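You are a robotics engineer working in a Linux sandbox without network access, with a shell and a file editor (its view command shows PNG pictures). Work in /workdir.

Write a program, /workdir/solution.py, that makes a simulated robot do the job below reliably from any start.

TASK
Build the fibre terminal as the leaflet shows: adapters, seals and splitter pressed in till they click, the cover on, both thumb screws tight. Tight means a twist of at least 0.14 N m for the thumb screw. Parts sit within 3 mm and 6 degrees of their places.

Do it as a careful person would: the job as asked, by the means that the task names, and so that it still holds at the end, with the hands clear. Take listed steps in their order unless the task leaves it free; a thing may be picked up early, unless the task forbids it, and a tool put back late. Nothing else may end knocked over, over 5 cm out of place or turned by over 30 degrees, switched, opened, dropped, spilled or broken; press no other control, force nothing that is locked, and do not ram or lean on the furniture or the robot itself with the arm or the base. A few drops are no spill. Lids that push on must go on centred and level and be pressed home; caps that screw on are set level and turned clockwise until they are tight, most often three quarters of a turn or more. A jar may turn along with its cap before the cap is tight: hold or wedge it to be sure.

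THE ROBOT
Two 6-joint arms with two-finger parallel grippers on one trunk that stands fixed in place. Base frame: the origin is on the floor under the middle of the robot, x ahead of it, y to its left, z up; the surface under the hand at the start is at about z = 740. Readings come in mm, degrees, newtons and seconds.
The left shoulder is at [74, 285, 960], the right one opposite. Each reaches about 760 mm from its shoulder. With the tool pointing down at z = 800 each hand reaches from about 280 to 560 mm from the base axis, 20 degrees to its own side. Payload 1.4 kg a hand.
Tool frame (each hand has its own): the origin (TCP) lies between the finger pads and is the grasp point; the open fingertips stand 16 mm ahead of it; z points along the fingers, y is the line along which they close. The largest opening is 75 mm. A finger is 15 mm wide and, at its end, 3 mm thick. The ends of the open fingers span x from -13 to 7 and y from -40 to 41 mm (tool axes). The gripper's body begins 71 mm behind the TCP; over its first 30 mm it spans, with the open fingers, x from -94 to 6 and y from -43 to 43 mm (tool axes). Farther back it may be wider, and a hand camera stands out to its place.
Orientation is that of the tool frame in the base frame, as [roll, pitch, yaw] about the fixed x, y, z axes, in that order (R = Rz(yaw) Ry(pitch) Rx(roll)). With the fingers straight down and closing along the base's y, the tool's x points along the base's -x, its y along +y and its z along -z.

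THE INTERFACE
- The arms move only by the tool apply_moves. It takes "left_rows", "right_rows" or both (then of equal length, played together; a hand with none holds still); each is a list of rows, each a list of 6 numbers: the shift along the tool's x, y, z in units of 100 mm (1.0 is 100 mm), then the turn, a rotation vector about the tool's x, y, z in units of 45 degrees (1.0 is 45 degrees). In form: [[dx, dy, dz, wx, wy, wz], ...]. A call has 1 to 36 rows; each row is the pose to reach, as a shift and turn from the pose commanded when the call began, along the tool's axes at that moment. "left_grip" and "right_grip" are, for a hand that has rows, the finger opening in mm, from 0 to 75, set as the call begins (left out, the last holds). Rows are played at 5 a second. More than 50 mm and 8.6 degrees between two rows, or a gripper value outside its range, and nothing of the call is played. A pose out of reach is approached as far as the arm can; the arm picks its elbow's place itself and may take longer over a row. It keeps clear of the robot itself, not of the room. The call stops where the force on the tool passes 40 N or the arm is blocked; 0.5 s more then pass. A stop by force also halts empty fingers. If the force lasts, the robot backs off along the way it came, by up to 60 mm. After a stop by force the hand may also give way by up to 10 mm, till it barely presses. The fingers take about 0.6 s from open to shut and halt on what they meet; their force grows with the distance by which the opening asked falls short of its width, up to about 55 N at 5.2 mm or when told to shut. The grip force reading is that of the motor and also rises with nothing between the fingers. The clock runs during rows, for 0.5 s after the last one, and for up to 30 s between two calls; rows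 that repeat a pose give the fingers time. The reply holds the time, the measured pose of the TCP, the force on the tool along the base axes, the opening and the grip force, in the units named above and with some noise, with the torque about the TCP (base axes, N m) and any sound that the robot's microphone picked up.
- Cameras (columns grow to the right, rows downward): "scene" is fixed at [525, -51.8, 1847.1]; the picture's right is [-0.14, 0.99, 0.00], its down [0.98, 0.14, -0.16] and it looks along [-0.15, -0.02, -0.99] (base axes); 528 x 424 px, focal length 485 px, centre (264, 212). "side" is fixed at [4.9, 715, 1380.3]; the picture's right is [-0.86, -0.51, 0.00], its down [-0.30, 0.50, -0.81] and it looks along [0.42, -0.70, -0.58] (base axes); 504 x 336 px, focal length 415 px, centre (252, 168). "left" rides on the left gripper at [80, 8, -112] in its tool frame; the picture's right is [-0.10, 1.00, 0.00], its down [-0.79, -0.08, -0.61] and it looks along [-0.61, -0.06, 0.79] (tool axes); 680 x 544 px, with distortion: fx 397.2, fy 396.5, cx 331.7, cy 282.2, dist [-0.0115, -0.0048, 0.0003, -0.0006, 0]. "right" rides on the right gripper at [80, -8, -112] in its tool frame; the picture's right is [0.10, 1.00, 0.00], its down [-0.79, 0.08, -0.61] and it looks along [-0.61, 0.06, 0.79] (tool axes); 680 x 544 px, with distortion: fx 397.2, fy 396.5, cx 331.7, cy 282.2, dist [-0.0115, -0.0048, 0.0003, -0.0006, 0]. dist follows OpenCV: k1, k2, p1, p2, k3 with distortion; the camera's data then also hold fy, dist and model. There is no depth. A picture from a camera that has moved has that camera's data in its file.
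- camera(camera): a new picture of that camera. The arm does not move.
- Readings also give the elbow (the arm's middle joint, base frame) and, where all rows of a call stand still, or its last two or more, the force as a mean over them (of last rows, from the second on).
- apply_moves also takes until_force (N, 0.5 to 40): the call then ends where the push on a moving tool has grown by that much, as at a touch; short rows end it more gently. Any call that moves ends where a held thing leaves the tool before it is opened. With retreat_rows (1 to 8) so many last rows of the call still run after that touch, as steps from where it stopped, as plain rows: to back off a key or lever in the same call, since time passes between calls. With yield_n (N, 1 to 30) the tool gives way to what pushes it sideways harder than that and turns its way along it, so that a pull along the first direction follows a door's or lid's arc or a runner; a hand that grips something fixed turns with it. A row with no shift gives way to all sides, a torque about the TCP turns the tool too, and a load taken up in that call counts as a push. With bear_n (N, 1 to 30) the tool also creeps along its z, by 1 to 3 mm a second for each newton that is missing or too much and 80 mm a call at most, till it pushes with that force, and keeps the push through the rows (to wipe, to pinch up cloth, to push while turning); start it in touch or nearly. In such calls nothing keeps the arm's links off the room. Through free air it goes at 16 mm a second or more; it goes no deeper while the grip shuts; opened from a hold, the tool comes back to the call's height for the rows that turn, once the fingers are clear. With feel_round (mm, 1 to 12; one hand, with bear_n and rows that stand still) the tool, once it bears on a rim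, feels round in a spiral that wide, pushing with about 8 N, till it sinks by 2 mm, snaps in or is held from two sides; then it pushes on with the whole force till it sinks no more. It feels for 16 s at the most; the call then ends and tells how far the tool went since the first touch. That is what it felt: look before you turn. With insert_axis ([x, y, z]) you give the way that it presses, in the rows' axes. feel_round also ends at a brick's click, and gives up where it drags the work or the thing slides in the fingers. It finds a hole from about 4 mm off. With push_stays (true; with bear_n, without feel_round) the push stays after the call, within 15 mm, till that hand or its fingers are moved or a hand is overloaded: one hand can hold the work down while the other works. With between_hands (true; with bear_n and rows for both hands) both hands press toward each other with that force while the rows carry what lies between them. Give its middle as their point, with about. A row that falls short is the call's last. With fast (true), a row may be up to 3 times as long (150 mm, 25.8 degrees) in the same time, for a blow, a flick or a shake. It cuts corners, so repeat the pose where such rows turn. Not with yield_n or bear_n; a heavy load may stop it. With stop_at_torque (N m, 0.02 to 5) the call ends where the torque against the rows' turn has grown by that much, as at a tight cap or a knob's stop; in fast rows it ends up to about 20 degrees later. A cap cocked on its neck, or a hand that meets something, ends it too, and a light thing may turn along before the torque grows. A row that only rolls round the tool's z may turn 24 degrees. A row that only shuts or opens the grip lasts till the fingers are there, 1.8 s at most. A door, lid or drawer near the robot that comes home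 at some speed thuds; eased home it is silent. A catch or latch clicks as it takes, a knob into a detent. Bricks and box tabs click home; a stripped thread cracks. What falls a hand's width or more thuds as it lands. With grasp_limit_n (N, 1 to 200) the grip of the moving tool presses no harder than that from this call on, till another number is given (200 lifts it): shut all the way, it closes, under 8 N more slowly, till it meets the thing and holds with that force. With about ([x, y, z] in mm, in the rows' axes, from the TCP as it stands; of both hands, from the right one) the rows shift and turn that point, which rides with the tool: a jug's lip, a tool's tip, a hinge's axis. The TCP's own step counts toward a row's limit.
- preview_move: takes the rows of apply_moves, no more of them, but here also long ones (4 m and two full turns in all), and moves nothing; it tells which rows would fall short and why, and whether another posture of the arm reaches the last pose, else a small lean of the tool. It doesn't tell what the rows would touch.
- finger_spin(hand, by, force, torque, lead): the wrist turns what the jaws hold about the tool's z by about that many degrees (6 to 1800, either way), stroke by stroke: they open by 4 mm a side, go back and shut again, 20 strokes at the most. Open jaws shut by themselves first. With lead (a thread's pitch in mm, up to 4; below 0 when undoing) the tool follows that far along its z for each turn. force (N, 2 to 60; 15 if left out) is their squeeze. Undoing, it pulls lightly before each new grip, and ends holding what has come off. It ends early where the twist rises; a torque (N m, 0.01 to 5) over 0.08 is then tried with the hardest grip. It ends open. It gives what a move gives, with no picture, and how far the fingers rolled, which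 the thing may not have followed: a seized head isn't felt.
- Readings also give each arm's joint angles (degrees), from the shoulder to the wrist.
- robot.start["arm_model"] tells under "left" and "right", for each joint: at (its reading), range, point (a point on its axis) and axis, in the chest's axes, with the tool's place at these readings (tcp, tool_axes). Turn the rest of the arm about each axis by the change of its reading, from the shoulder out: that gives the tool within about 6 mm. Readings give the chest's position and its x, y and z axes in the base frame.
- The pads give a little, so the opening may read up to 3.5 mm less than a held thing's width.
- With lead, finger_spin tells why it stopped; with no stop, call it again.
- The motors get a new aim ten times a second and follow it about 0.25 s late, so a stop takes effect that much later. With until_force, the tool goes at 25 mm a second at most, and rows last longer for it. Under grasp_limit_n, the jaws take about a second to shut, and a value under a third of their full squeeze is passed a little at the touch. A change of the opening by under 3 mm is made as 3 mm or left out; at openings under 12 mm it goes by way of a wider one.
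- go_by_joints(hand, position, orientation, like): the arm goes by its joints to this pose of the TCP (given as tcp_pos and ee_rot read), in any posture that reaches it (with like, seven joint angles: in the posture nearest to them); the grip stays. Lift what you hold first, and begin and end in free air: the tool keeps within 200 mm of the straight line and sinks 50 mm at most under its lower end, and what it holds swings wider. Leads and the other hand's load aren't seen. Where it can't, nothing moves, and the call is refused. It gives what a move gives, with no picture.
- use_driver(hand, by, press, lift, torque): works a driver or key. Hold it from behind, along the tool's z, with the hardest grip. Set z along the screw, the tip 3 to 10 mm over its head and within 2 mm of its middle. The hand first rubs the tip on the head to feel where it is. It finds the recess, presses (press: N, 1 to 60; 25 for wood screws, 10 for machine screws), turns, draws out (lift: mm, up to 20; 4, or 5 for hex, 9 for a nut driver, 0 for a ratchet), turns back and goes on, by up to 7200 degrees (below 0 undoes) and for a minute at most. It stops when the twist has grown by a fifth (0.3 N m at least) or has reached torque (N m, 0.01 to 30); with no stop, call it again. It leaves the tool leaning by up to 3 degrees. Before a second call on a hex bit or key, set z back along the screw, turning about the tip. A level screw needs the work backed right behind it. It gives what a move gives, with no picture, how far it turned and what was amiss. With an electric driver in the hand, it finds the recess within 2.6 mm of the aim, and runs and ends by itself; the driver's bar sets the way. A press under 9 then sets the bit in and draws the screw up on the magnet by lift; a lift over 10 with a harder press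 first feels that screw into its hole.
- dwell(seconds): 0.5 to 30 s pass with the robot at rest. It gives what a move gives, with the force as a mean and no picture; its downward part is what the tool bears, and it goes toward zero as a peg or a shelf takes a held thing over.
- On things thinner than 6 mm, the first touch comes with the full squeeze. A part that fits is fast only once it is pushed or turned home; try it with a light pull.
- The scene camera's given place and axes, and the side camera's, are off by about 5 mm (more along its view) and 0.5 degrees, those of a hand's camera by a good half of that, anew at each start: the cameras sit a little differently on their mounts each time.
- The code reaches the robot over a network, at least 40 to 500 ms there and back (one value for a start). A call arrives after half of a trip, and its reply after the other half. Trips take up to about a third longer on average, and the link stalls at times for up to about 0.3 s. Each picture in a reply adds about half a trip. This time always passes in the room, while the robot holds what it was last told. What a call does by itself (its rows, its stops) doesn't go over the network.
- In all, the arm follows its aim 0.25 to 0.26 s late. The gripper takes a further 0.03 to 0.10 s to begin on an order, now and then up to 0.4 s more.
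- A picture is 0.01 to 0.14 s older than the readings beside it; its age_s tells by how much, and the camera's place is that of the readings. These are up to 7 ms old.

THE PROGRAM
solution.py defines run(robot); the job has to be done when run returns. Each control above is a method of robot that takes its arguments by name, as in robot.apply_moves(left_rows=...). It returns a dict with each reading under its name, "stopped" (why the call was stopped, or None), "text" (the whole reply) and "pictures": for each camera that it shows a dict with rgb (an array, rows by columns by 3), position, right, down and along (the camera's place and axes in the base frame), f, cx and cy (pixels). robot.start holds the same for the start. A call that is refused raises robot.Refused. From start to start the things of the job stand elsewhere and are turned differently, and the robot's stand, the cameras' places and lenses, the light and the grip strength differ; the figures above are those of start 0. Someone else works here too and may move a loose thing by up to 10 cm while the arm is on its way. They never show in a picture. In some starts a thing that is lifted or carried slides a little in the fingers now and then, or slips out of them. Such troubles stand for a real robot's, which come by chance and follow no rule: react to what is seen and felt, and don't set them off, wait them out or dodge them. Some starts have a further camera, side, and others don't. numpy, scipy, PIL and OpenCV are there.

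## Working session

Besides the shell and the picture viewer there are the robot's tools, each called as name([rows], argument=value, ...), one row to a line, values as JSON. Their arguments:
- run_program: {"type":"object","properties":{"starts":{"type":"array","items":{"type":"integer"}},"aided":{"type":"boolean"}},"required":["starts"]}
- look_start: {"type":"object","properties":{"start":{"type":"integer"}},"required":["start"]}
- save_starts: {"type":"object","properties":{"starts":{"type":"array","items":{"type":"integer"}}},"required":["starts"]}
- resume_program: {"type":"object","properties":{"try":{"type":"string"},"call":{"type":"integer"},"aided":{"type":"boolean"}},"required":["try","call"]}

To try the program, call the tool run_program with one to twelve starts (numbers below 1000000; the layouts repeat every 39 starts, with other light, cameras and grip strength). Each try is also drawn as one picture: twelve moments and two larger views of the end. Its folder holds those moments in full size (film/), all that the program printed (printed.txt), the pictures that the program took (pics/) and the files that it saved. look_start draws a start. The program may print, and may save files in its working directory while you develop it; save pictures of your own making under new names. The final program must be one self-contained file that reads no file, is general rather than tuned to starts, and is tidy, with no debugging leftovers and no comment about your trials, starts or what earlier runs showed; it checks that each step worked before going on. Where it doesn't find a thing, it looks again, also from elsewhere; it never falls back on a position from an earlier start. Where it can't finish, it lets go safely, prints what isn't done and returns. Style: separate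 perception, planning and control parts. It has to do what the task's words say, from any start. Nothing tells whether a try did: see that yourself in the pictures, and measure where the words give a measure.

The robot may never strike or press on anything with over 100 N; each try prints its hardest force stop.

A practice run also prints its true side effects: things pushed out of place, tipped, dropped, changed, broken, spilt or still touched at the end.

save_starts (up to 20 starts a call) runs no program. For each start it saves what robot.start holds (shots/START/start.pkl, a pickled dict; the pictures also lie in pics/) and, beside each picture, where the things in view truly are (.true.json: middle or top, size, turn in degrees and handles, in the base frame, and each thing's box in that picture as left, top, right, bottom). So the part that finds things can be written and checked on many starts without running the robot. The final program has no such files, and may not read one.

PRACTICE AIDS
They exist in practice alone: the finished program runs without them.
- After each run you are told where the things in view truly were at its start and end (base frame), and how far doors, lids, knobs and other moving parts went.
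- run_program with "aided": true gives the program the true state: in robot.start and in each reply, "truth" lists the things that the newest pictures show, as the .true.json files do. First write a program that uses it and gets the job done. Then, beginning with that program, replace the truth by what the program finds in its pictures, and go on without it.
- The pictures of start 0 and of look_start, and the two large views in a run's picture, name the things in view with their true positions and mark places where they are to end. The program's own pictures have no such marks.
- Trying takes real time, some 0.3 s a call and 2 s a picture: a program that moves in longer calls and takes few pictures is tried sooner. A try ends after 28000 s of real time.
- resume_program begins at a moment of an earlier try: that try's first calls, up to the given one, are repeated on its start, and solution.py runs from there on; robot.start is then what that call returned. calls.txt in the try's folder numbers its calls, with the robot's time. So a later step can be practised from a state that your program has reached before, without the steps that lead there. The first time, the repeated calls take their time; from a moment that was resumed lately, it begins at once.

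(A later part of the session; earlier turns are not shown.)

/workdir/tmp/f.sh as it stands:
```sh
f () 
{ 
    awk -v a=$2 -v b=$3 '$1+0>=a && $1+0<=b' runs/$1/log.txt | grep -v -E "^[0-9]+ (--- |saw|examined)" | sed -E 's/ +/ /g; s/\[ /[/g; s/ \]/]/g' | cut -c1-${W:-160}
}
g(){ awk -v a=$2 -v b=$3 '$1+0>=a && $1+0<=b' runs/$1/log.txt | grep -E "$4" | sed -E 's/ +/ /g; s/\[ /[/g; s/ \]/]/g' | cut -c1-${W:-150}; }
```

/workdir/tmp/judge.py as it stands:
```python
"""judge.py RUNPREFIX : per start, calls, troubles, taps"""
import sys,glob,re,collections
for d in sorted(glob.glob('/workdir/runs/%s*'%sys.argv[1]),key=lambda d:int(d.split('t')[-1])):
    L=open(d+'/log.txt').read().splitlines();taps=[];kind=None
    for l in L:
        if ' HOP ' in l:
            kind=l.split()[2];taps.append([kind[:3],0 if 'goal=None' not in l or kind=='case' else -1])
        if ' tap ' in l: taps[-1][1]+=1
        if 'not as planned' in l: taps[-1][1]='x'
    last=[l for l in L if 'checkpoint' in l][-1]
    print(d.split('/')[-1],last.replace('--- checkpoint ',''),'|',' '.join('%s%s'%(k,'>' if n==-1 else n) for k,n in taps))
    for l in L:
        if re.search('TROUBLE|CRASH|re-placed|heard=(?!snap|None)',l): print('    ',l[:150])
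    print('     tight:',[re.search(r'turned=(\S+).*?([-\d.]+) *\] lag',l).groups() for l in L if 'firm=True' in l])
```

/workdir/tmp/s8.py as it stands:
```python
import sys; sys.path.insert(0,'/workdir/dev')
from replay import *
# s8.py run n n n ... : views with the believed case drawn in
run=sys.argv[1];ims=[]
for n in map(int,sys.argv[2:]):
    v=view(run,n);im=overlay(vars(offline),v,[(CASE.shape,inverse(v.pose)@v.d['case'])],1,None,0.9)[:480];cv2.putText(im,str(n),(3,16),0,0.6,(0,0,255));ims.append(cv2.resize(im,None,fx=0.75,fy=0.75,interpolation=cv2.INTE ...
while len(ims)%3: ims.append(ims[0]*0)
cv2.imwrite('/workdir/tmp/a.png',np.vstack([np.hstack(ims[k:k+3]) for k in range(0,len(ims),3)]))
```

run_program(starts=[29,31,32,34,35,36])

```text
start 29: the program ran to its end; ended at 2065 s after 1023 calls; force stops 0; side effects: none; picture: runs/040_start29/film.png
truly, at the start (base frame, mm): terminal case middle [545.0, -46.0, 758.0], turned -144.0 degrees; slack spool middle [683.0, -429.0, 749.0], turned 120.0 degrees; desiccant capsule middle [410.0, -390.0, 749.0], turned 18.0 degrees; splice deck middle [416.0, 251.0, 746.0], turned -95.0 degrees; terminal cover middle [563.0, 251.0, 757.0], turned -84.0 degrees; flanged adapter middle [544.0, -312.0, 745.0], turned 141.0 degrees; flanged adapter middle [666.0, -206.0, 745.0], turned -126.0 degrees; flanged adapter middle [368.0, -173.0, 745.0], turned -86.0 degrees; flanged adapter middle [350.0, -388.0, 745.0], turned 73.0 degrees; cable seal middle [526.0, -257.0, 746.0], turned -20.0 degrees; cable seal middle [651.0, -272.0, 746.0], turned 14.0 degrees; splitter cassette middle [531.0, -471.0, 748.0], turned -15.0 degrees; thumb screw middle [436.0, -304.0, 750.0], turned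 170.0 degrees; thumb screw middle [463.0, -382.0, 750.0], turned -54.0 degrees; screw holder middle [380.0, -40.0, 749.0], turned -90.0 degrees
truly, at the end (base frame, mm): terminal case middle [399.0, -243.0, 758.0], turned -91.0 degrees; slack spool middle [385.0, -219.0, 753.0], turned 179.0 degrees; desiccant capsule middle [385.0, -277.0, 753.0], turned -58.0 degrees; splice deck middle [399.0, -244.0, 769.0], turned -91.0 degrees; terminal cover middle [400.0, -243.0, 787.0], turned -91.0 degrees; flanged adapter middle [334.0, -296.0, 772.0], turned 89.0 degrees; flanged adapter middle [334.0, -260.0, 772.0], turned -91.0 degrees; flanged adapter middle [334.0, -224.0, 772.0], turned -91.0 degrees; flanged adapter middle [335.0, -188.0, 772.0], turned 89.0 degrees; cable seal middle [468.0, -184.0, 768.0], turned 89.0 degrees; cable seal middle [467.0, -304.0, 768.0], turned -91.0 degrees; splitter cassette middle [435.0, -244.0, 752.0], turned -91.0 degrees; thumb screw middle [398.0, -311.0, 783.0], turned 125.0 degrees; thumb screw middle [400.0, -175.0, 783.0], turned 9.0 degrees; red test plug middle [365.0, 682.0, 745.0], turned -180.0 degrees; blue test plug middle [437.0, 682.0, 745.0], turned -180.0 degrees
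The terminal is built.

start 31: the program ran to its end; ended at 1935 s after 1145 calls; force stops 0; side effects: none; picture: runs/040_start31/film.png
truly, at the start (base frame, mm): terminal case middle [527.0, -88.0, 758.0], turned -9.0 degrees; slack spool middle [377.0, -134.0, 749.0], turned 84.0 degrees; desiccant capsule middle [575.0, -269.0, 749.0], turned 102.0 degrees; splice deck middle [347.0, 237.0, 746.0], turned -123.0 degrees; terminal cover middle [535.0, 140.0, 757.0], turned 62.0 degrees; flanged adapter middle [400.0, -317.0, 745.0], turned -135.0 degrees; flanged adapter middle [424.0, -215.0, 745.0], turned -6.0 degrees; flanged adapter middle [373.0, -216.0, 745.0], turned 116.0 degrees; flanged adapter middle [528.0, -378.0, 745.0], turned 140.0 degrees; cable seal middle [357.0, 64.0, 746.0], turned 138.0 degrees; cable seal middle [302.0, -276.0, 746.0], turned -152.0 degrees; splitter cassette middle [514.0, -219.0, 748.0], turned 159.0 degrees; thumb screw middle [312.0, -118.0, 750.0], turned 138.0 degrees; thumb screw middle [382.0, 2.0, 750.0], turned 3.0 degrees; screw holder middle [330.0, -40.0, 749.0], turned -90.0 degrees
truly, at the end (base frame, mm): terminal case middle [439.0, -17.0, 758.0], turned -73.0 degrees; slack spool middle [419.0, 2.0, 753.0], turned 41.0 degrees; desiccant capsule middle [436.0, -53.0, 753.0], turned 149.0 degrees; splice deck middle [439.0, -16.0, 769.0], turned 107.0 degrees; terminal cover middle [440.0, -17.0, 787.0], turned 107.0 degrees; flanged adapter middle [372.0, -19.0, 772.0], turned -73.0 degrees; flanged adapter middle [383.0, -53.0, 772.0], turned 107.0 degrees; flanged adapter middle [362.0, 16.0, 772.0], turned 107.0 degrees; flanged adapter middle [393.0, -88.0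, 772.0], turned -73.0 degrees; cable seal middle [487.0, 61.0, 768.0], turned -73.0 degrees; cable seal middle [523.0, -54.0, 768.0], turned 107.0 degrees; splitter cassette middle [474.0, -6.0, 752.0], turned 107.0 degrees; thumb screw middle [419.0, 48.0, 783.0], turned 46.0 degrees; thumb screw middle [459.0, -82.0, 783.0], turned 155.0 degrees
The terminal is built.

start 32: the program ran to its end; ended at 1670 s after 992 calls; force stops 0; side effects: none; picture: runs/040_start32/film.png
truly, at the start (base frame, mm): terminal case middle [605.0, -57.0, 758.0], turned 92.0 degrees; slack spool middle [515.0, -415.0, 749.0], turned -130.0 degrees; desiccant capsule middle [462.0, -282.0, 749.0], turned -111.0 degrees; splice deck middle [389.0, 224.0, 746.0], turned -101.0 degrees; terminal cover middle [570.0, 349.0, 757.0], turned -6.0 degrees; flanged adapter middle [372.0, -464.0, 745.0], turned 172.0 degrees; flanged adapter middle [494.0, -146.0, 745.0], turned -174.0 degrees; flanged adapter middle [536.0, -330.0, 745.0], turned -171.0 degrees; flanged adapter middle [352.0, -172.0, 745.0], turned 115.0 degrees; cable seal middle [427.0, -365.0, 746.0], turned 55.0 degrees; cable seal middle [472.0, -42.0, 746.0], turned -17.0 degrees; splitter cassette middle [599.0, -255.0, 748.0], turned 30.0 degrees; thumb screw middle [563.0, 93.0, 750.0], turned -142.0 degrees; thumb screw middle [435.0, -118.0, 750.0], turned 160.0 degrees; screw holder middle [380.0, -40.0, 749.0], turned -90.0 degrees
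truly, at the end (base frame, mm): terminal case middle [425.0, -244.0, 758.0], turned -166.0 degrees; splice deck middle [424.0, -244.0, 769.0], turned -166.0 degrees; terminal cover middle [425.0, -244.0, 787.0], turned -166.0 degrees; flanged adapter middle [461.0, -168.0, 772.0], turned -166.0 degrees; flanged adapter middle [392.0, -186.0, 772.0], turned -166.0 degrees; flanged adapter middle [357.0, -194.0, 772.0], turned -166.0 degrees; flanged adapter middle [427.0, -177.0, 772.0], turned 14.0 degrees; cable seal middle [383.0, -325.0, 768.0], turned 14.0 degrees; splitter cassette middle [433.0, -279.0, 752.0], turned 14.0 degrees; thumb screw middle [359.0, -261.0, 783.0], turned 171.0 degrees; thumb screw middle [491.0, -228.0, 783.0], turned -9.0 degrees; blue test plug middle [437.0, 682.0, 745.0], turned -180.0 degrees; orange test plug middle [509.0, 682.0, 745.0], turned -180.0 degrees
The terminal is built.

start 34: the program ran to its end; ended at 1943 s after 1212 calls; force stops 3, the hardest at 40 N; side effects: none; picture: runs/040_start34/film.png
truly, at the start (base frame, mm): terminal case middle [491.0, -78.0, 758.0], turned -11.0 degrees; slack spool middle [444.0, -320.0, 749.0], turned 32.0 degrees; desiccant capsule middle [739.0, -332.0, 749.0], turned 104.0 degrees; splice deck middle [436.0, 92.0, 746.0], turned 3.0 degrees; terminal cover middle [469.0, 244.0, 757.0], turned -175.0 degrees; flanged adapter middle [353.0, -315.0, 745.0], turned -76.0 degrees; flanged adapter middle [576.0, -236.0, 745.0], turned 105.0 degrees; flanged adapter middle [577.0, -363.0, 745.0], turned -37.0 degrees; flanged adapter middle [643.0, -366.0, 745.0], turned -136.0 degrees; cable seal middle [414.0, -428.0, 746.0], turned -180.0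 degrees; cable seal middle [330.0, -359.0, 746.0], turned 62.0 degrees; splitter cassette middle [344.0, -209.0, 748.0], turned -15.0 degrees; thumb screw middle [293.0, 69.0, 750.0], turned -178.0 degrees; thumb screw middle [593.0, -289.0, 750.0], turned -67.0 degrees; screw holder middle [330.0, -90.0, 749.0], turned -90.0 degrees
truly, at the end (base frame, mm): terminal case middle [433.0, -76.0, 758.0], turned 90.0 degrees; slack spool middle [446.0, -100.0, 753.0], turned 152.0 degrees; desiccant capsule middle [446.0, -42.0, 753.0], turned 151.0 degrees; splice deck middle [433.0, -76.0, 769.0], turned -90.0 degrees; terminal cover middle [433.0, -76.0, 787.0], turned 90.0 degrees; flanged adapter middle [497.0, -130.0, 772.0], turned 90.0 degrees; flanged adapter middle [497.0, -94.0, 772.0], turned 90.0 degrees; flanged adapter middle [497.0, -58.0, 772.0], turned 90.0 degrees; flanged adapter middle [498.0, -22.0, 772.0], turned -90.0 degrees; cable seal middle [364.0, -136.0, 768.0], turned 89.0 degrees; cable seal middle [364.0, -16.0, 768.0], turned -91.0 degrees; splitter cassette middle [397.0, -76.0, 752.0], turned 90.0 degrees; thumb screw middle [433.0, -8.0, 783.0], turned -31.0 degrees; thumb screw middle [432.0, -144.0, 783.0], turned 161.0 degrees; red test plug middle [315.0, 632.0, 745.0], turned -180.0 degrees; blue test plug middle [387.0, 632.0, 745.0], turned -180.0 degrees
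The right hand is not free yet: the right arm stopped short: stopped in row 3 (right hand): the force on the tool passed its limit at 40 N (the readings are from after the stop); the commanded pose is now the measured one.
The right hand is not free yet: the right arm stopped short: stopped in row 4 (right hand): the force on the tool passed its limit at 40 N (the readings are from after the stop); the commanded pose is now the measured one.
The right hand is not free yet: the right arm stopped short: stopped in row 4 (right hand): the force on the tool passed its limit at 40 N (the readings are from after the stop); the commanded pose is now the measured one.
The terminal is built.

start 35: the program ran to its end; ended at 1685 s after 1081 calls; force stops 0; side effects: none; picture: runs/040_start35/film.png
truly, at the start (base frame, mm): terminal case middle [609.0, 13.0, 758.0], turned 53.0 degrees; slack spool middle [708.0, -316.0, 749.0], turned -142.0 degrees; desiccant capsule middle [642.0, -230.0, 749.0], turned 81.0 degrees; splice deck middle [450.0, 278.0, 746.0], turned -112.0 degrees; terminal cover middle [633.0, 244.0, 757.0], turned 177.0 degrees; flanged adapter middle [549.0, -167.0, 745.0], turned 48.0 degrees; flanged adapter middle [552.0, -250.0, 745.0], turned 5.0 degrees; flanged adapter middle [597.0, -313.0, 745.0], turned 88.0 degrees; flanged adapter middle [401.0, -340.0, 745.0], turned 71.0 degrees; cable seal middle [481.0, -323.0, 746.0], turned 180.0 degrees; cable seal middle [444.0, -282.0, 746.0], turned -5.0 degrees; splitter cassette middle [428.0, -184.0, 748.0], turned -74.0 degrees; thumb screw middle [447.0, 112.0, 750.0], turned 72.0 degrees; thumb screw middle [456.0, 55.0, 750.0], turned 151.0 degrees; screw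 holder middle [430.0, 10.0, 749.0], turned -90.0 degrees
truly, at the end (base frame, mm): terminal case middle [437.0, -258.0, 758.0], turned 91.0 degrees; slack spool middle [451.0, -281.0, 753.0], turned 159.0 degrees; desiccant capsule middle [450.0, -224.0, 753.0], turned 67.0 degrees; splice deck middle [436.0, -257.0, 769.0], turned -89.0 degrees; terminal cover middle [437.0, -258.0, 787.0], turned -89.0 degrees; flanged adapter middle [502.0, -239.0, 772.0], turned 91.0 degrees; flanged adapter middle [502.0, -275.0, 772.0], turned 91.0 degrees; flanged adapter middle [501.0, -203.0, 772.0], turned -89.0 degrees; flanged adapter middle [503.0, -311.0, 772.0], turned -89.0 degrees; cable seal middle [367.0, -199.0, 768.0], turned 91.0 degrees; cable seal middle [369.0, -319.0, 768.0], turned 90.0 degrees; splitter cassette middle [401.0, -258.0, 752.0], turned -89.0 degrees; thumb screw middle [438.0, -326.0, 783.0], turned 134.0 degrees; thumb screw middle [435.0, -190.0, 783.0], turned 6.0 degrees; orange test plug middle [559.0, 732.0, 745.0], turned -180.0 degrees
The terminal is built.

start 36: the program ran to its end; ended at 1657 s after 801 calls; force stops 0; side effects: none; picture: runs/040_start36/film.png
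truly, at the start (base frame, mm): terminal case middle [495.0, 85.0, 758.0], turned -96.0 degrees; slack spool middle [612.0, -99.0, 749.0], turned 176.0 degrees; desiccant capsule middle [431.0, -158.0, 749.0], turned -18.0 degrees; splice deck middle [410.0, 293.0, 746.0], turned 112.0 degrees; terminal cover middle [602.0, 391.0, 757.0], turned -167.0 degrees; flanged adapter middle [509.0, -79.0, 745.0], turned 142.0 degrees; flanged adapter middle [315.0, -294.0, 745.0], turned 174.0 degrees; flanged adapter middle [596.0, -158.0, 745.0], turned -24.0 degrees; flanged adapter middle [353.0, -73.0, 745.0], turned 78.0 degrees; cable seal middle [616.0, 71.0, 746.0], turned 121.0 degrees; cable seal middle [301.0, -228.0, 746.0], turned 154.0 degrees; splitter cassette middle [401.0, -278.0, 748.0], turned -37.0 degrees; thumb screw middle [364.0, -187.0, 750.0], turned -145.0 degrees; thumb screw middle [279.0, 288.0, 750.0], turned 65.0 degrees; screw holder middle [330.0, 60.0, 749.0], turned -90.0 degrees
truly, at the end (base frame, mm): 
Giving up: a adapter is not to be found.
Not done: fit a adapter, fit a seal, fit a seal, fit a capsule, fit a spool, fit a splitter, fit a deck, fit a cover, fit a screw, fit a screw, tighten a screw, tighten a screw
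```

```bash
cd /workdir && python tmp/judge.py 040 | cut -c1-330 | uniq | head -70
```

```text
040_start29 1018 t=2054.8 real=3001.75 cpu=222.08 mb=481 | ada> scr> cas0 ada1 ada2 adax ada> ada1 ada1 sea> sea2 sea> sea> sea3 cap1 spo> spo1 spl1 dec> dec1 cov> cov3 scr1 scr1
     89 case re-placed
     tight: [('2235.0', '0.28'), ('2190.0', '0.3')]
040_start31 1140 t=1925.5 real=2915.2 cpu=222.24 mb=408 | spo> scr> sea> covx cov> cov> cas0 ada3 ada3 ada3 ada1 sea1 sea> sea4 cap1 spo1 spl1 dec0 dec1 cov1 scr1 scr> scrx scrx scrx scrx scr4
     120 TROUBLE the left arm stopped short: out of reach
     614 TROUBLE the left arm stopped short: stopped in row 5 (left hand): the held thing left the tool; the commanded pose is now the measured one
     tight: [('2190.0', '0.29'), ('2190.0', '0.31')]
040_start32 987 t=1660.8 real=2765.69 cpu=321.5 mb=479 | ada> ada> cap> cas0 ada1 ada1 ada1 ada1 sea> sea1 sea> sea> sea1 cap3 spo1 spl1 dec> dec1 cov> cov5 scr> scr1 scr> scr1
     263 TROUBLE something lies where the seal is to go
     tight: [('2235.0', '0.34'), ('2235.0', '0.28')]
040_start34 1207 t=1933.8 real=2864.78 cpu=217.23 mb=442 | cas0 cas0 ada1 ada6 ada1 ada0 adax adax adax ada> ada1 sea> sea1 sea> sea1 cap> cap4 spo1 spl1 decx dec1 cov7 scrx scrx scr4 scrx scrx scrx scrx scrx scr1
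     49 TROUBLE the case is not where it was
     256 TROUBLE the right arm stopped short: stopped in row 17 (right hand): the arm was blocked (hand on something outside); the commanded pose is now th
     258 TROUBLE in recovery the right arm stopped short: stopped in row 3 (right hand): the force on the tool passed its limit at 40 N (the readings are f
     260 TROUBLE in recovery the right arm stopped short: stopped in row 4 (right hand): the force on the tool passed its limit at 40 N (the readings are f
     262 TROUBLE in recovery the right arm stopped short: stopped in row 4 (right hand): the force on the tool passed its limit at 40 N (the readings are f
     tight: [('2235.0', '0.32'), ('2250.0', '0.28')]
040_start35 1076 t=1676.0 real=2656.4 cpu=278.28 mb=465 | spl> sea> sea> ada> cas0 ada1 ada1 ada1 ada> ada1 sea1 sea1 cap> cap3 spo> spo1 spl1 dec> dec1 cov> cov1 scr> scr1 scr> scr1
     126 case re-placed
     585 case re-placed
     tight: [('2250.0', '0.29'), ('2235.0', '0.29')]
040_start36 796 t=1649.5 real=2351.0 cpu=568.2 mb=405 | cap> scr> ada> cas0 ada1 ada1 ada1
     96 REPLY heard=thud stopped=None
     296 TROUBLE a adapter is not to be found
     367 TROUBLE a adapter is not to be found
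     438 TROUBLE a adapter is not to be found
     509 TROUBLE a adapter is not to be found
     580 TROUBLE a adapter is not to be found
     651 TROUBLE a adapter is not to be found
     722 TROUBLE a adapter is not to be found
     793 TROUBLE a adapter is not to be found
     tight: []
```

View /workdir/runs/040_start36/film.png

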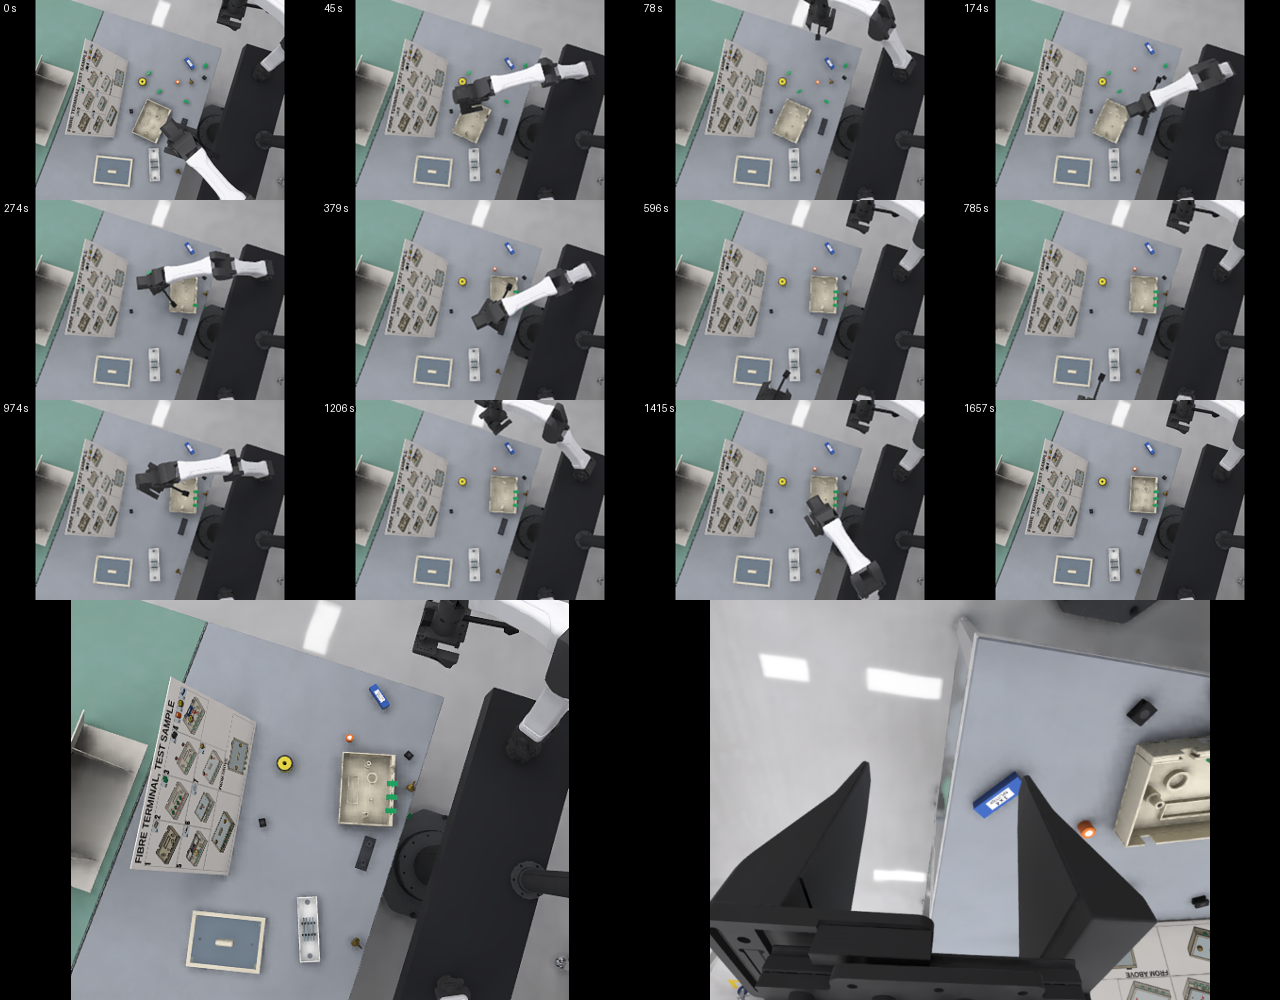

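```bash
cd /workdir && . tmp/f.sh; W=190; g 040_start36 38 125 "HOP|gripped|down|REPLY|examined|held|saw (adapter|screw)|TROUBLE"; sed -n 88,100p runs/040_start36/calls.txt | cut -c1-200; python tmp/s8.py 040_start36 $(ls runs/040_start36/views | sed 's/.pkl//' | sort -n | awk '$1>66 && $1<104')
```

```text
39 saw adapter 0 at=[351.38 -71.71 744.59] yaw=77.37 q=0.81 d=3.86 old=None
41 saw adapter 0 at=[310.93 -292.6 744.9] yaw=-6.23 q=0.88 d=4.08 old=None
43 saw adapter 0 at=[594.48 -157.07 744.51] yaw=155.89 q=0.94 d=4.48 old=[-0.47 -1.37 0.23]
49 HOP capsule right cost=3.08 at=[430.71 -155.66 747.76] rolls=[0 0] tilt=0.0 askew=False goal=None to=[470. -220.]
53 examined capsule 0 at=[430.28 -156.95 748.52] yaw=-0.0 q=0.94 moved=[-0.43 -1.29 0.76]
55 examined capsule 0 at=[430.14 -156.53 749.41] yaw=-0.0 q=0.96 moved=[-0.14 0.41 0.89]
57 gripped capsule width=19.1 due=20 off=[-1.71 0.19 -2.71 0.11 0.23 -0.16]
59 held capsule v59 q=0.92 unmoved=0.92 off=[-2.4 0.02 -2.64 0.06 -0.13 0.] seen=[-2.46 0.01 -2.53 0.07 -0.12 0.]
61 held capsule v61 q=0.91 unmoved=0.91 off=[-2.4 0.02 -2.64 0.06 -0.13 0.] seen=[-2.34 -0.03 -2.79 0.2 -0.24 0.]
61 saw adapter 0 at=[508.02 -76.89 744.71] yaw=141.77 q=0.86 d=3.3 old=[0.41 -0.08 0.34]
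63 down capsule off=[-2.21 -0.82 0.06 -0.03 0.71 -0.08]
66 examined capsule 0 at=[467.21 -220.55 749.13] yaw=15.0 q=0.96 moved=[-2.79 -0.55 0.13]
66 HOP screw right cost=3.1 at=[358.14 -177.66 749.63] rolls=[90 90] tilt=0.0 askew=False goal=None to=[270. -140.]
68 examined screw 90 at=[358.36 -177.64 751.7] yaw=-144.73 q=0.88 moved=[0.22 0.02 2.07]
70 examined screw 90 at=[359.24 -178.15 753.2] yaw=-144.62 q=0.87 moved=[0.88 -0.51 1.5]
72 gripped screw width=20.5 due=21.5 off=[-0.43 -0.27 -1.23 -0.19 0.12 0.07]
74 held screw v74 q=0.88 unmoved=0.89 off=[-0.29 -0.15 -1.41 0. 1.21 -0.12] seen=[-0.44 -0.17 -1.31 -0. 1.59 -0.2]
76 held screw v76 q=0.87 unmoved=0.86 off=[-0.29 -0.15 -1.41 0. 1.21 -0.12] seen=[-0.47 -0.16 -1.04 0. 0.85 -0.1]
78 down screw off=[-0.62 -0.18 1.92 -0.07 0.05 0.16]
81 examined screw 90 at=[269.06 -140.22 752.42] yaw=165.02 q=0.89 moved=[-0.94 -0.22 1.72]
81 HOP adapter right cost=3.15 at=[351.38 -71.71 744.59] rolls=[0 0] tilt=0.0 askew=False goal=None to=[250. 40.]
83 examined adapter 0 at=[351.49 -71.42 745.51] yaw=77.83 q=0.94 moved=[0.11 0.3 0.92]
87 examined adapter 0 at=[351.93 -70.49 746.44] yaw=77.83 q=0.94 moved=[0.44 0.93 0.93]
89 gripped adapter width=26.3 due=27.4 off=[-0.52 -1.06 -0.44 -0.06 0.11 0.22]
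91 held adapter v91 q=0.86 unmoved=0.84 off=[-1.09 -0.12 -0.08 -0.25 0.23 -0.01] seen=[-1.54 -0.07 0.63 -0.66 0.21 -0.17]
93 held adapter v93 q=0.86 unmoved=0.85 off=[-1.09 -0.12 -0.08 -0.25 0.23 -0.01] seen=[-1.43 -0.1 0.51 -0.58 0.54 -0.04]
95 down adapter off=[-0.6 -1.69 1.11 -0.15 0.18 -0.09]
96 REPLY heard=thud stopped=None
98 examined adapter 0 at=[254.47 38.56 744.64] yaw=89.81 q=0.1 moved=[4.47 -1.44 -0.01]
98 HOP case left cost=0.16 at=[493.22 86.44 760.] rolls=[0 0] tilt=12.0 askew=False goal=0 to=[380. -100.]
111 gripped case width=2.7 due=3 off=[-1.42 -0.23 -0.91 -0.14 0.09 0.05]
113 held case v113 q=0.7 unmoved=0.7 off=[-1.77 0.04 -0.27 -0.13 -0.19 0.09] seen=[-1.82 0.04 -0.17 -0.18 -0.23 0.09]
115 held case v115 q=0.71 unmoved=0.71 off=[-1.77 0.04 -0.27 -0.13 -0.19 0.09] seen=[-1.83 0.08 -0.08 -0.25 -0.25 0.09]
117 down case off=[-0.97 0.23 1.13 0.06 0.4 -0.16]
120 HOP adapter right cost=0.0 at=[310.93 -292.6 744.9] rolls=[0 0] tilt=0.0 askew=False goal=0 to=[301.97 -63.86]
124 examined adapter 0 at=[312.87 -292.96 746.03] yaw=174.1 q=0.95 moved=[1.94 -0.36 1.13]
88 171.0 s apply_moves
89 172.8 s apply_moves
90 174.5 s apply_moves
91 174.6 s camera
92 176.9 s apply_moves
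93 177.0 s camera
94 178.8 s apply_moves
95 180.3 s apply_moves
96 182.2 s apply_moves
97 183.8 s apply_moves
98 183.9 s camera
99 188.6 s apply_moves
100 188.7 s camera
```

View /workdir/tmp/a.png

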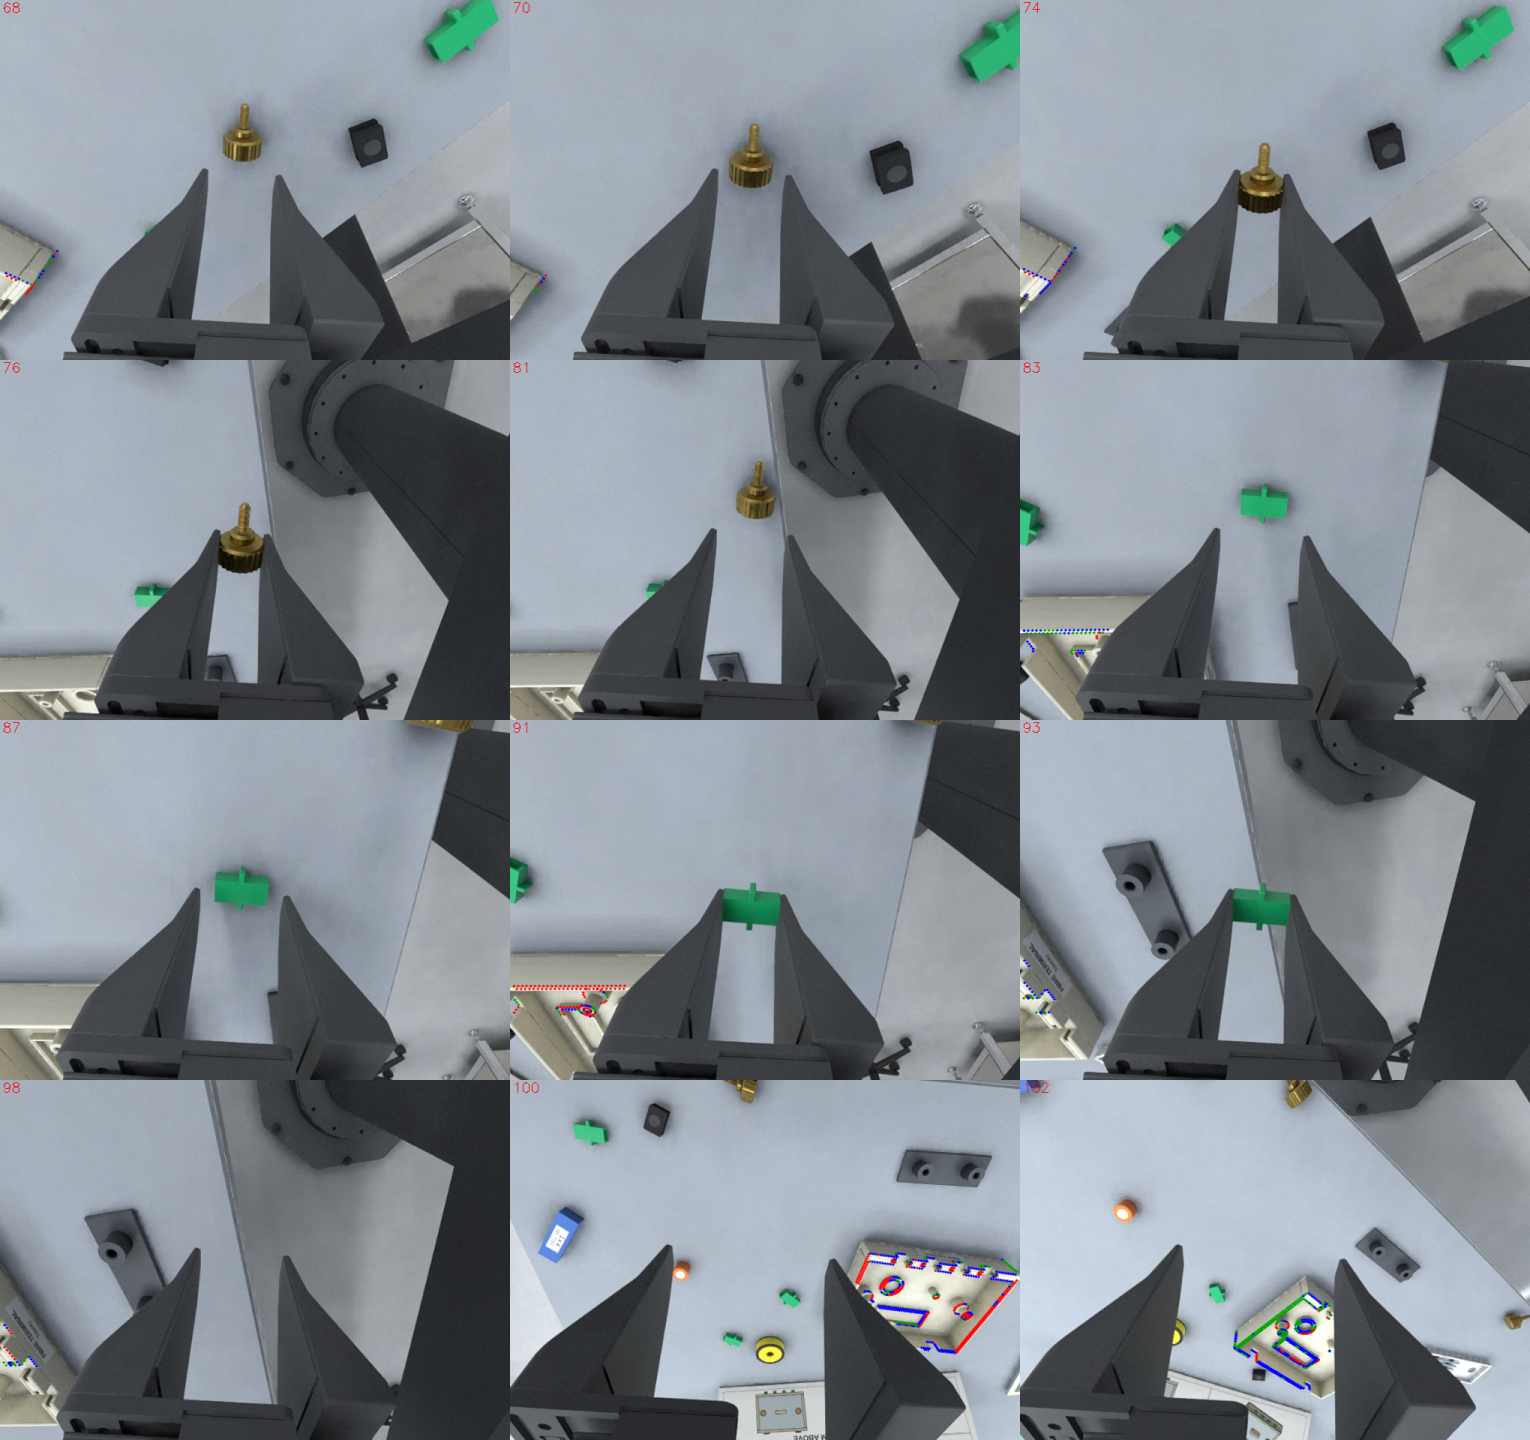

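```bash
cd /workdir && cat src/l_terrain.py && sed -n 1,215p src/m_planner.py
```

```text
# =============================================================================
# Planning: room for the hands
# =============================================================================

LEAFLET_NEAREST, LEAFLET_SLOPE, LEAFLET_HEIGHT = 560.0, 3.5, 280.0
TRUNK_FRONT = 200.0
# Points of the hand in the tool frame: its body, camera and wrist, and those that must stay ahead of the trunk.
BODY = np.concatenate([lattice((-94, -50, -125), (7, 50, -71), 17)[3::4], corners((-94, -50, -125), (7, 50, -71)),
                       carry(shift(80, 0, -112) @ turn(1, -38), corners((-17, -25, -30), (17, 25, 5))),
                       lattice((20, 0, -125), (60, 0, -125), 20), [-44, 0, -200] + 70 * turns(12)[:, :3, 0]])
SIGHT_LINE = np.linspace((6, 0, 0), (80, 0, -112), 13)
HAND_ENDS = np.array([(0, 0, 0), (80, 0, -112), (-94, 43, -85), (-94, -43, -85), (-44, 0, -166), (-44, 0, -240)], float)


@lru_cache(maxsize=32)
def finger_points(opening):
    sections, points = np.array(FINGER[::-1], float), []
    for z in (16, 11, 6, 0, -6, -13, -22, -34, -46, -58):
        back, front, thickness = (np.interp(z, sections[:, 0], column) for column in sections.T[1:])
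        for x in np.linspace(back, front, 3 if z > 10 else 5):
            points += [(x, side * (opening / 2 + thickness), z) for side in (-1, 1)]
            points += [(x, side * opening / 2, z) for side in (-1, 1) if z > 10]
    return np.array(points)


def box_points(points):
    """Points that fill the box round these, closely enough to feel any obstacle."""
    return lattice(points.min(0), points.max(0), 18)


def spread_out(poses, points):
    """The points under each pose of a stack."""
    poses = poses.astype(np.float32)
    return np.asarray(points, np.float32) @ poses[:, :3, :3].transpose(0, 2, 1) + poses[:, None, :3, 3]


class Terrain:
    """Heights of all that stands on the table, and the part of the table where things may be set down."""

    def __init__(self, world, without=()):
        self.height, self.widened = np.full(CHART_SIZE, TABLE, np.float32), {}
        table = world.table | grown(world.trodden | footprint(world.case.points), 6)
        leaflet = footprint(GRID[table]) & ~table & (GRID[..., 0] > LEAFLET_NEAREST)
        leaflet = grown(largest(grown(leaflet, -20)), 24)
        depth = np.cumsum(np.maximum.accumulate(leaflet, 0), 0) * CELL
        self.height += np.minimum(LEAFLET_SLOPE * depth, LEAFLET_HEIGHT)
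        self.taken = (depth > 0) | world.unclear
        for thing in world.things:
            if thing not in without:
                self.taken |= footprint(thing.points)
                for hull in thing.kind.shape.hulls:
                    hull = carry(thing.pose, hull)
                    np.maximum(self.height, footprint(hull) * np.float32(hull[:, 2].max()), out=self.height)
        among_things = footprint(GRID[world.trodden | footprint(world.case.points)])
        self.ground = among_things | (grown(among_things, 30) & grown(grown(table, 10), -16))

    def clearance(self, poses, points, margin):
        """For each pose, how high its lowest point is over all that lies within the margin sideways."""
        if margin not in self.widened:
            self.widened[margin] = cv2.dilate(self.height, disc(margin))
        points = spread_out(poses, points)
        return (points[..., 2] - self.widened[margin][cells(points)]).min(1)

    def vacant(self, spots, kind, rest, margin, charted=True):
        """On which spots the thing would lie on charted table, with this margin to all else."""
        free = (self.ground | (not charted)) & ~grown(self.taken, margin)
        outline = box_points(carry(kind.lying(rest), kind.points) * [1, 1, 0])
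        vacant = free[cells(spots[:, :3, 3])]
        vacant[vacant] = free[cells(spread_out(spots[vacant], outline))].all(1)
        return vacant


def has_room(world, kind, rest, spot):
    """Whether a thing of this kind can be set down on the spot."""
    itself = [thing for thing in world.things if thing.kind is kind and kind.pattern]
    return Terrain(world, itself).vacant(spot[None], kind, rest, 3, charted=False)[0]
# =============================================================================
# Planning: which hand takes what, how, and by which way
# =============================================================================

HOVER, YAWS = 48.0, 24
HOP_COST, HIDDEN_COST, FAILURE_COST, STUCK_COST = 3.0, 5.0, 0.8, 1000.0
LEAST_ELBOW = 30.0  # the elbow is not to be straighter than this


def strain(calibration, hand, poses, rise=HOVER):
    """Cost of reaching each tool pose from above; infinite where a joint or the trunk is in the way."""
    joints = calibration.postures(hand, np.stack([poses, raised(poses, rise)]))
    room, elbow = joint_room(joints).min(0), joints[..., 2].min(0)
    ahead = spread_out(poses, HAND_ENDS)[..., 0].min(1) - TRUNK_FRONT
    cost = ((np.maximum(16 - room, 0) / 9) ** 2 + (np.maximum(60 - elbow, 0) / 22) ** 2
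            + (np.maximum(20 - ahead, 0) / 14) ** 2)
    return np.where((room > 4) & (elbow > LEAST_ELBOW) & (ahead > 0), cost, np.inf)


def entry_pose(seat, place, held, offset=(0, 0, 0), lead=1.0):
    """Tool pose that puts the held part's toe this far from where it enters, with this share of its lead."""
    toe = shift(-seat.toe)
    return place @ shift(z=seat.mouth) @ shift(*offset) @ toe @ turn(1, -seat.lead * lead) @ inverse(held @ toe)


@dataclass
class Hop:
    """One carry: `take` is the tool's pose over the thing's spot, and `spot` is where the thing is to go."""
    cost: float
    hand: str
    thing: Thing
    grasp: Grasp
    take: np.ndarray
    spot: np.ndarray
    goal: int = None


class Planner:
    """Plans the carrying of one thing among the others. It is not to be set down on the barred part of the table."""

    def __init__(self, world, thing, barred=False, ignoring=()):
        self.calibration, self.failures, self.thing = world.calibration, world.failures, thing
        self.terrain = Terrain(world, (thing, *ignoring))
        self.terrain.taken |= barred
        self.spot = raised(thing.spot, max(TABLE - thing.spot[2, 3], 0))

    def effort(self, hand, poses, opening, care=1.0):
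        """Cost of each tool pose: that of reaching it, and more where the hand has little room."""
        cost = strain(self.calibration, hand, poses)
        poses = raised(poses, 4 * (1 - care))
        for points, least, wanted in ((finger_points(opening), (2, 0.3), (8, 0.3)), (BODY, (8, 4), (16, 10))):
            for (margin, height), fine in ((least, np.inf), (wanted, 1.2)):
                able = np.flatnonzero(cost < np.inf)
                cost[able[self.terrain.clearance(poses[able], points, margin) < height]] += fine
        return cost

    def table_effort(self, hand, poses, opening):
        """The same at a thing on the table, and more where something stands between it and the hand's camera."""
        cost = self.effort(hand, poses, opening)
        able = np.flatnonzero(cost < np.inf)
        cost[able[self.terrain.clearance(poses[able], SIGHT_LINE, 2) < -2]] += HIDDEN_COST
        return cost

    def staging_spots(self):
        """Places for the thing, each in all turns, and for each rest the vacant ones among them.

        They are the places nearest to both shoulders, those nearest to either, and the roomiest.
        """
        kind, terrain = self.thing.kind, self.terrain

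        def vacant(points, rest):
            spots = (np.array([shift(*point, TABLE) for point in points]).reshape(-1, 1, 4, 4) @ turns(YAWS))
            spots = spots.reshape(-1, 4, 4)
            return spots, terrain.vacant(spots, kind, rest, 10 if kind.pattern else 20) & rest.stable

        points = GRID[::5, ::5][(terrain.ground & ~terrain.taken)[::5, ::5]]
        points = points[vacant(points, self.thing.rest)[1].reshape(-1, YAWS).any(1)]
        reaches = np.array([np.linalg.norm(points - shoulder(hand)[:2], axis=1) for hand in SIDES])
        room = cv2.distanceTransform(np.uint8(~terrain.taken), cv2.DIST_L2, 5)[cells(points)] * CELL
        chosen = []
        for merit, spacing in ((reaches.max(0), 22), (np.abs(reaches.min(0) - 400), 45),
                               (np.maximum(reaches.min(0), 470) - np.minimum(room, 120), 45)):
            for _ in range(22):
                if np.any(merit < np.inf):
                    chosen.append(points[merit.argmin()])
                    merit = np.where(np.linalg.norm(points - chosen[-1], axis=1) < spacing, np.inf, merit)
        return vacant(chosen, self.thing.rest)[0], {rest: vacant(chosen, rest)[1] for rest in kind.rests}

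    def _efforts_at(self, hand, spots, vacant, tool, opening):
        cost = np.full(len(spots), np.inf)
        cost[vacant] = self.table_effort(hand, spots[vacant] @ tool, opening)
        return cost

    def _goal_efforts(self, hand, grasp, goals, seats, later):
        if seats is not None and not grasp.exact:
            return np.full(len(goals), np.inf)
        tools = goals @ grasp.give
        cost = strain(self.calibration, hand, tools) if later else self.effort(hand, tools, grasp.opening)
        if seats is None:
            return cost
        entries = np.array([entry_pose(seat, goal, grasp.held) for seat, goal in zip(seats, goals)])
        return np.maximum(cost, strain(self.calibration, hand, entries, 30))

    @cached_property
    def takes(self):
        """For each hand and grasp, the cost of taking the thing in each of its alike turns."""
        spots = self.spot @ turns(self.thing.rest.twins)
        return {(hand, grasp): self.table_effort(hand, spots @ grasp.take, grasp.opening) + grasp.cost
                + FAILURE_COST * self.failures[hand, grasp]
                for hand in SIDES for grasp in GRASPS[self.thing.kind] if grasp.start == self.thing.rest}

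    @property
    def can_take(self):
        return any(np.any(costs < np.inf) for costs in self.takes.values())

    def next_hop(self, goals, seats=None, later=False):
        """The first hop of the cheapest way onto any of the goal spots, or None.

        Seats say how each goal is entered. Goals that are for later are not gone to at once.
        """
        onward = {}
        for hand, grasp in itertools.product(SIDES, GRASPS[self.thing.kind]):
            cost = self._goal_efforts(hand, grasp, goals, seats, later)
            onward[hand, grasp] = cost.min(), goals[cost.argmin()], int(cost.argmin())
        if later:
            onward = self._staged(onward)
        elif self._first_hop(onward).cost > HOP_COST:
            staged = self._staged(onward)
            onward = {choice: min(onward[choice], staged[choice], key=lambda way: way[0]) for choice in onward}
        hop = self._first_hop(onward)
        return hop if hop.cost < np.inf else None

    def _first_hop(self, onward):
        hand, grasp = min(self.takes, key=lambda choice: self.takes[choice].min() + onward[choice][0])
        (cost, spot, goal), takes = onward[hand, grasp], self.takes[hand, grasp]
        twin = turns(len(takes))[takes.argmin()]
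        return Hop(cost + takes.min(), hand, self.thing, grasp, twin @ grasp.take, spot, goal)

    def _staged(self, direct):
        """For each hand and grasp, the cheapest way on that sets the thing down at least once more."""
        spots, vacant = self.staging_spots()
        staged, takes, gives = dict.fromkeys(direct, (np.inf, None, None)), {}, {}
        for hand, grasp in direct:
            takes[hand, grasp] = self._efforts_at(hand, spots, vacant[grasp.start], grasp.take, grasp.opening)
            gives[hand, grasp] = (takes[hand, grasp] if grasp.give is grasp.take else
                                  self._efforts_at(hand, spots, vacant[grasp.end], grasp.give, grasp.opening))
        carrying = HOP_COST + np.linalg.norm(spots[:, :2, 3] - self.thing.middle[:2], axis=1) / 1000
        for _ in range(3 if len(spots) else 0):
            from_spot = {rest: np.full(len(spots), np.inf) for rest in self.thing.kind.rests}
            for (hand, grasp), cost in takes.items():
                cost = 1.5 * cost + grasp.cost + min(direct[hand, grasp][0], staged[hand, grasp][0])
                alike = cost.reshape(-1, grasp.start.twins, YAWS // grasp.start.twins).min(1)
                from_spot[grasp.start] = np.minimum(from_spot[grasp.start], np.tile(alike, grasp.start.twins).ravel())
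            for (hand, grasp), cost in gives.items():
                cost = cost + carrying + from_spot[grasp.end]
                staged[hand, grasp] = cost.min(), spots[cost.argmin()], None
        return staged

    def hop_into(self, landmark, seats, later=False):
        """The first hop toward any of these seats; its goal is then an index into them."""
        twins = turns(self.thing.kind.rests[0].twins)
        hop = self.next_hop(np.concatenate([landmark @ seat.place @ twins for seat in seats]),
                            [seat for seat in seats for _ in twins], later)
        return hop if hop is None or hop.goal is None else replace(hop, goal=hop.goal // len(twins))

    def place_to_leave(self, hand, grasp):
        """The best vacant spot for the thing as it is held now, how it will lie there and the tool's pose; or None."""
        spots, vacant = self.staging_spots()
        rest, give = (grasp.end, grasp.give) if grasp.end.stable else (grasp.start, grasp.take)
        cost = self._efforts_at(hand, spots, vacant[rest], give, grasp.opening)
        cost += np.linalg.norm(spots[:, :2, 3] - self.thing.middle[:2], axis=1) / 200
        return (spots[cost.argmin()], rest, give) if np.any(cost < np.inf) else None


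def plan_hop(world, things, seats, landmark, barred=False, later=False):
    """The best next hop that brings one of these things toward one of the seats; else one that makes room for it."""
    hops = [Planner(world, thing, barred).hop_into(landmark, seats, later) for thing in things]
    if any(hops):
        return min(filter(None, hops), key=lambda hop: hop.cost)
    for thing in things:
        near = [other for other in world.loose if other is not thing and other.kind in GRASPS
                and np.linalg.norm(other.middle - thing.middle) < 260]
        for other in sorted(near, key=lambda other: np.linalg.norm(other.middle - thing.middle)):
            freed = Planner(world, thing, barred, [other]).hop_into(landmark, seats, later)
            if freed:
                hand = carry(thing.spot @ freed.take, np.r_[BODY, finger_points(75)])
                hop = Planner(world, other, barred | grown(footprint(hand), 10)).hop_into(
                    landmark, seats_of(other.kind), later=True)
                if hop:
                    return hop
    return None


def screwing_pose(place, yaw=0.0):
    """The tool upright on the head of a screw that stands at this place."""
    return pointing_down(carry(place, (0, 0, 22 + FINGERTIP)), yaw)


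def screwing_plan(world, seat):
    """The hand that can turn a screw by the longest strokes, and the yaws at which these begin and end."""
    plans, place = [], world.case.spot @ seat.place
    for hand in SIDES:
        yaws = heading(place[:3, 3] - shoulder(hand)) + np.arange(120, -121, -5)
        able = strain(world.calibration, hand, np.array([screwing_pose(place, yaw) for yaw in yaws]), 30) < 2.5
        runs = [list(run) for good, run in itertools.groupby(range(len(yaws)), able.__getitem__) if good]
        plans += [(len(run), hand, (yaws[run[0]], yaws[run[-1]])) for run in runs if len(run) > 10]
    if not plans:
        raise Trouble("no hand can turn the screw")
    return max(plans)[1:]


def pushing_plan(world, seat):
    """The hand that can best press on a part's top with its shut fingertips, and its pose in the case's frame."""
    top = carry(seat.place, (0, 0, seat.kind.points[:, 2].max()))
    poses = np.array([pointing_down(top, yaw, tilt) @ shift(z=-FINGERTIP) for tilt in (0, 15, 30) for yaw in range(0, 360, 30)])
```

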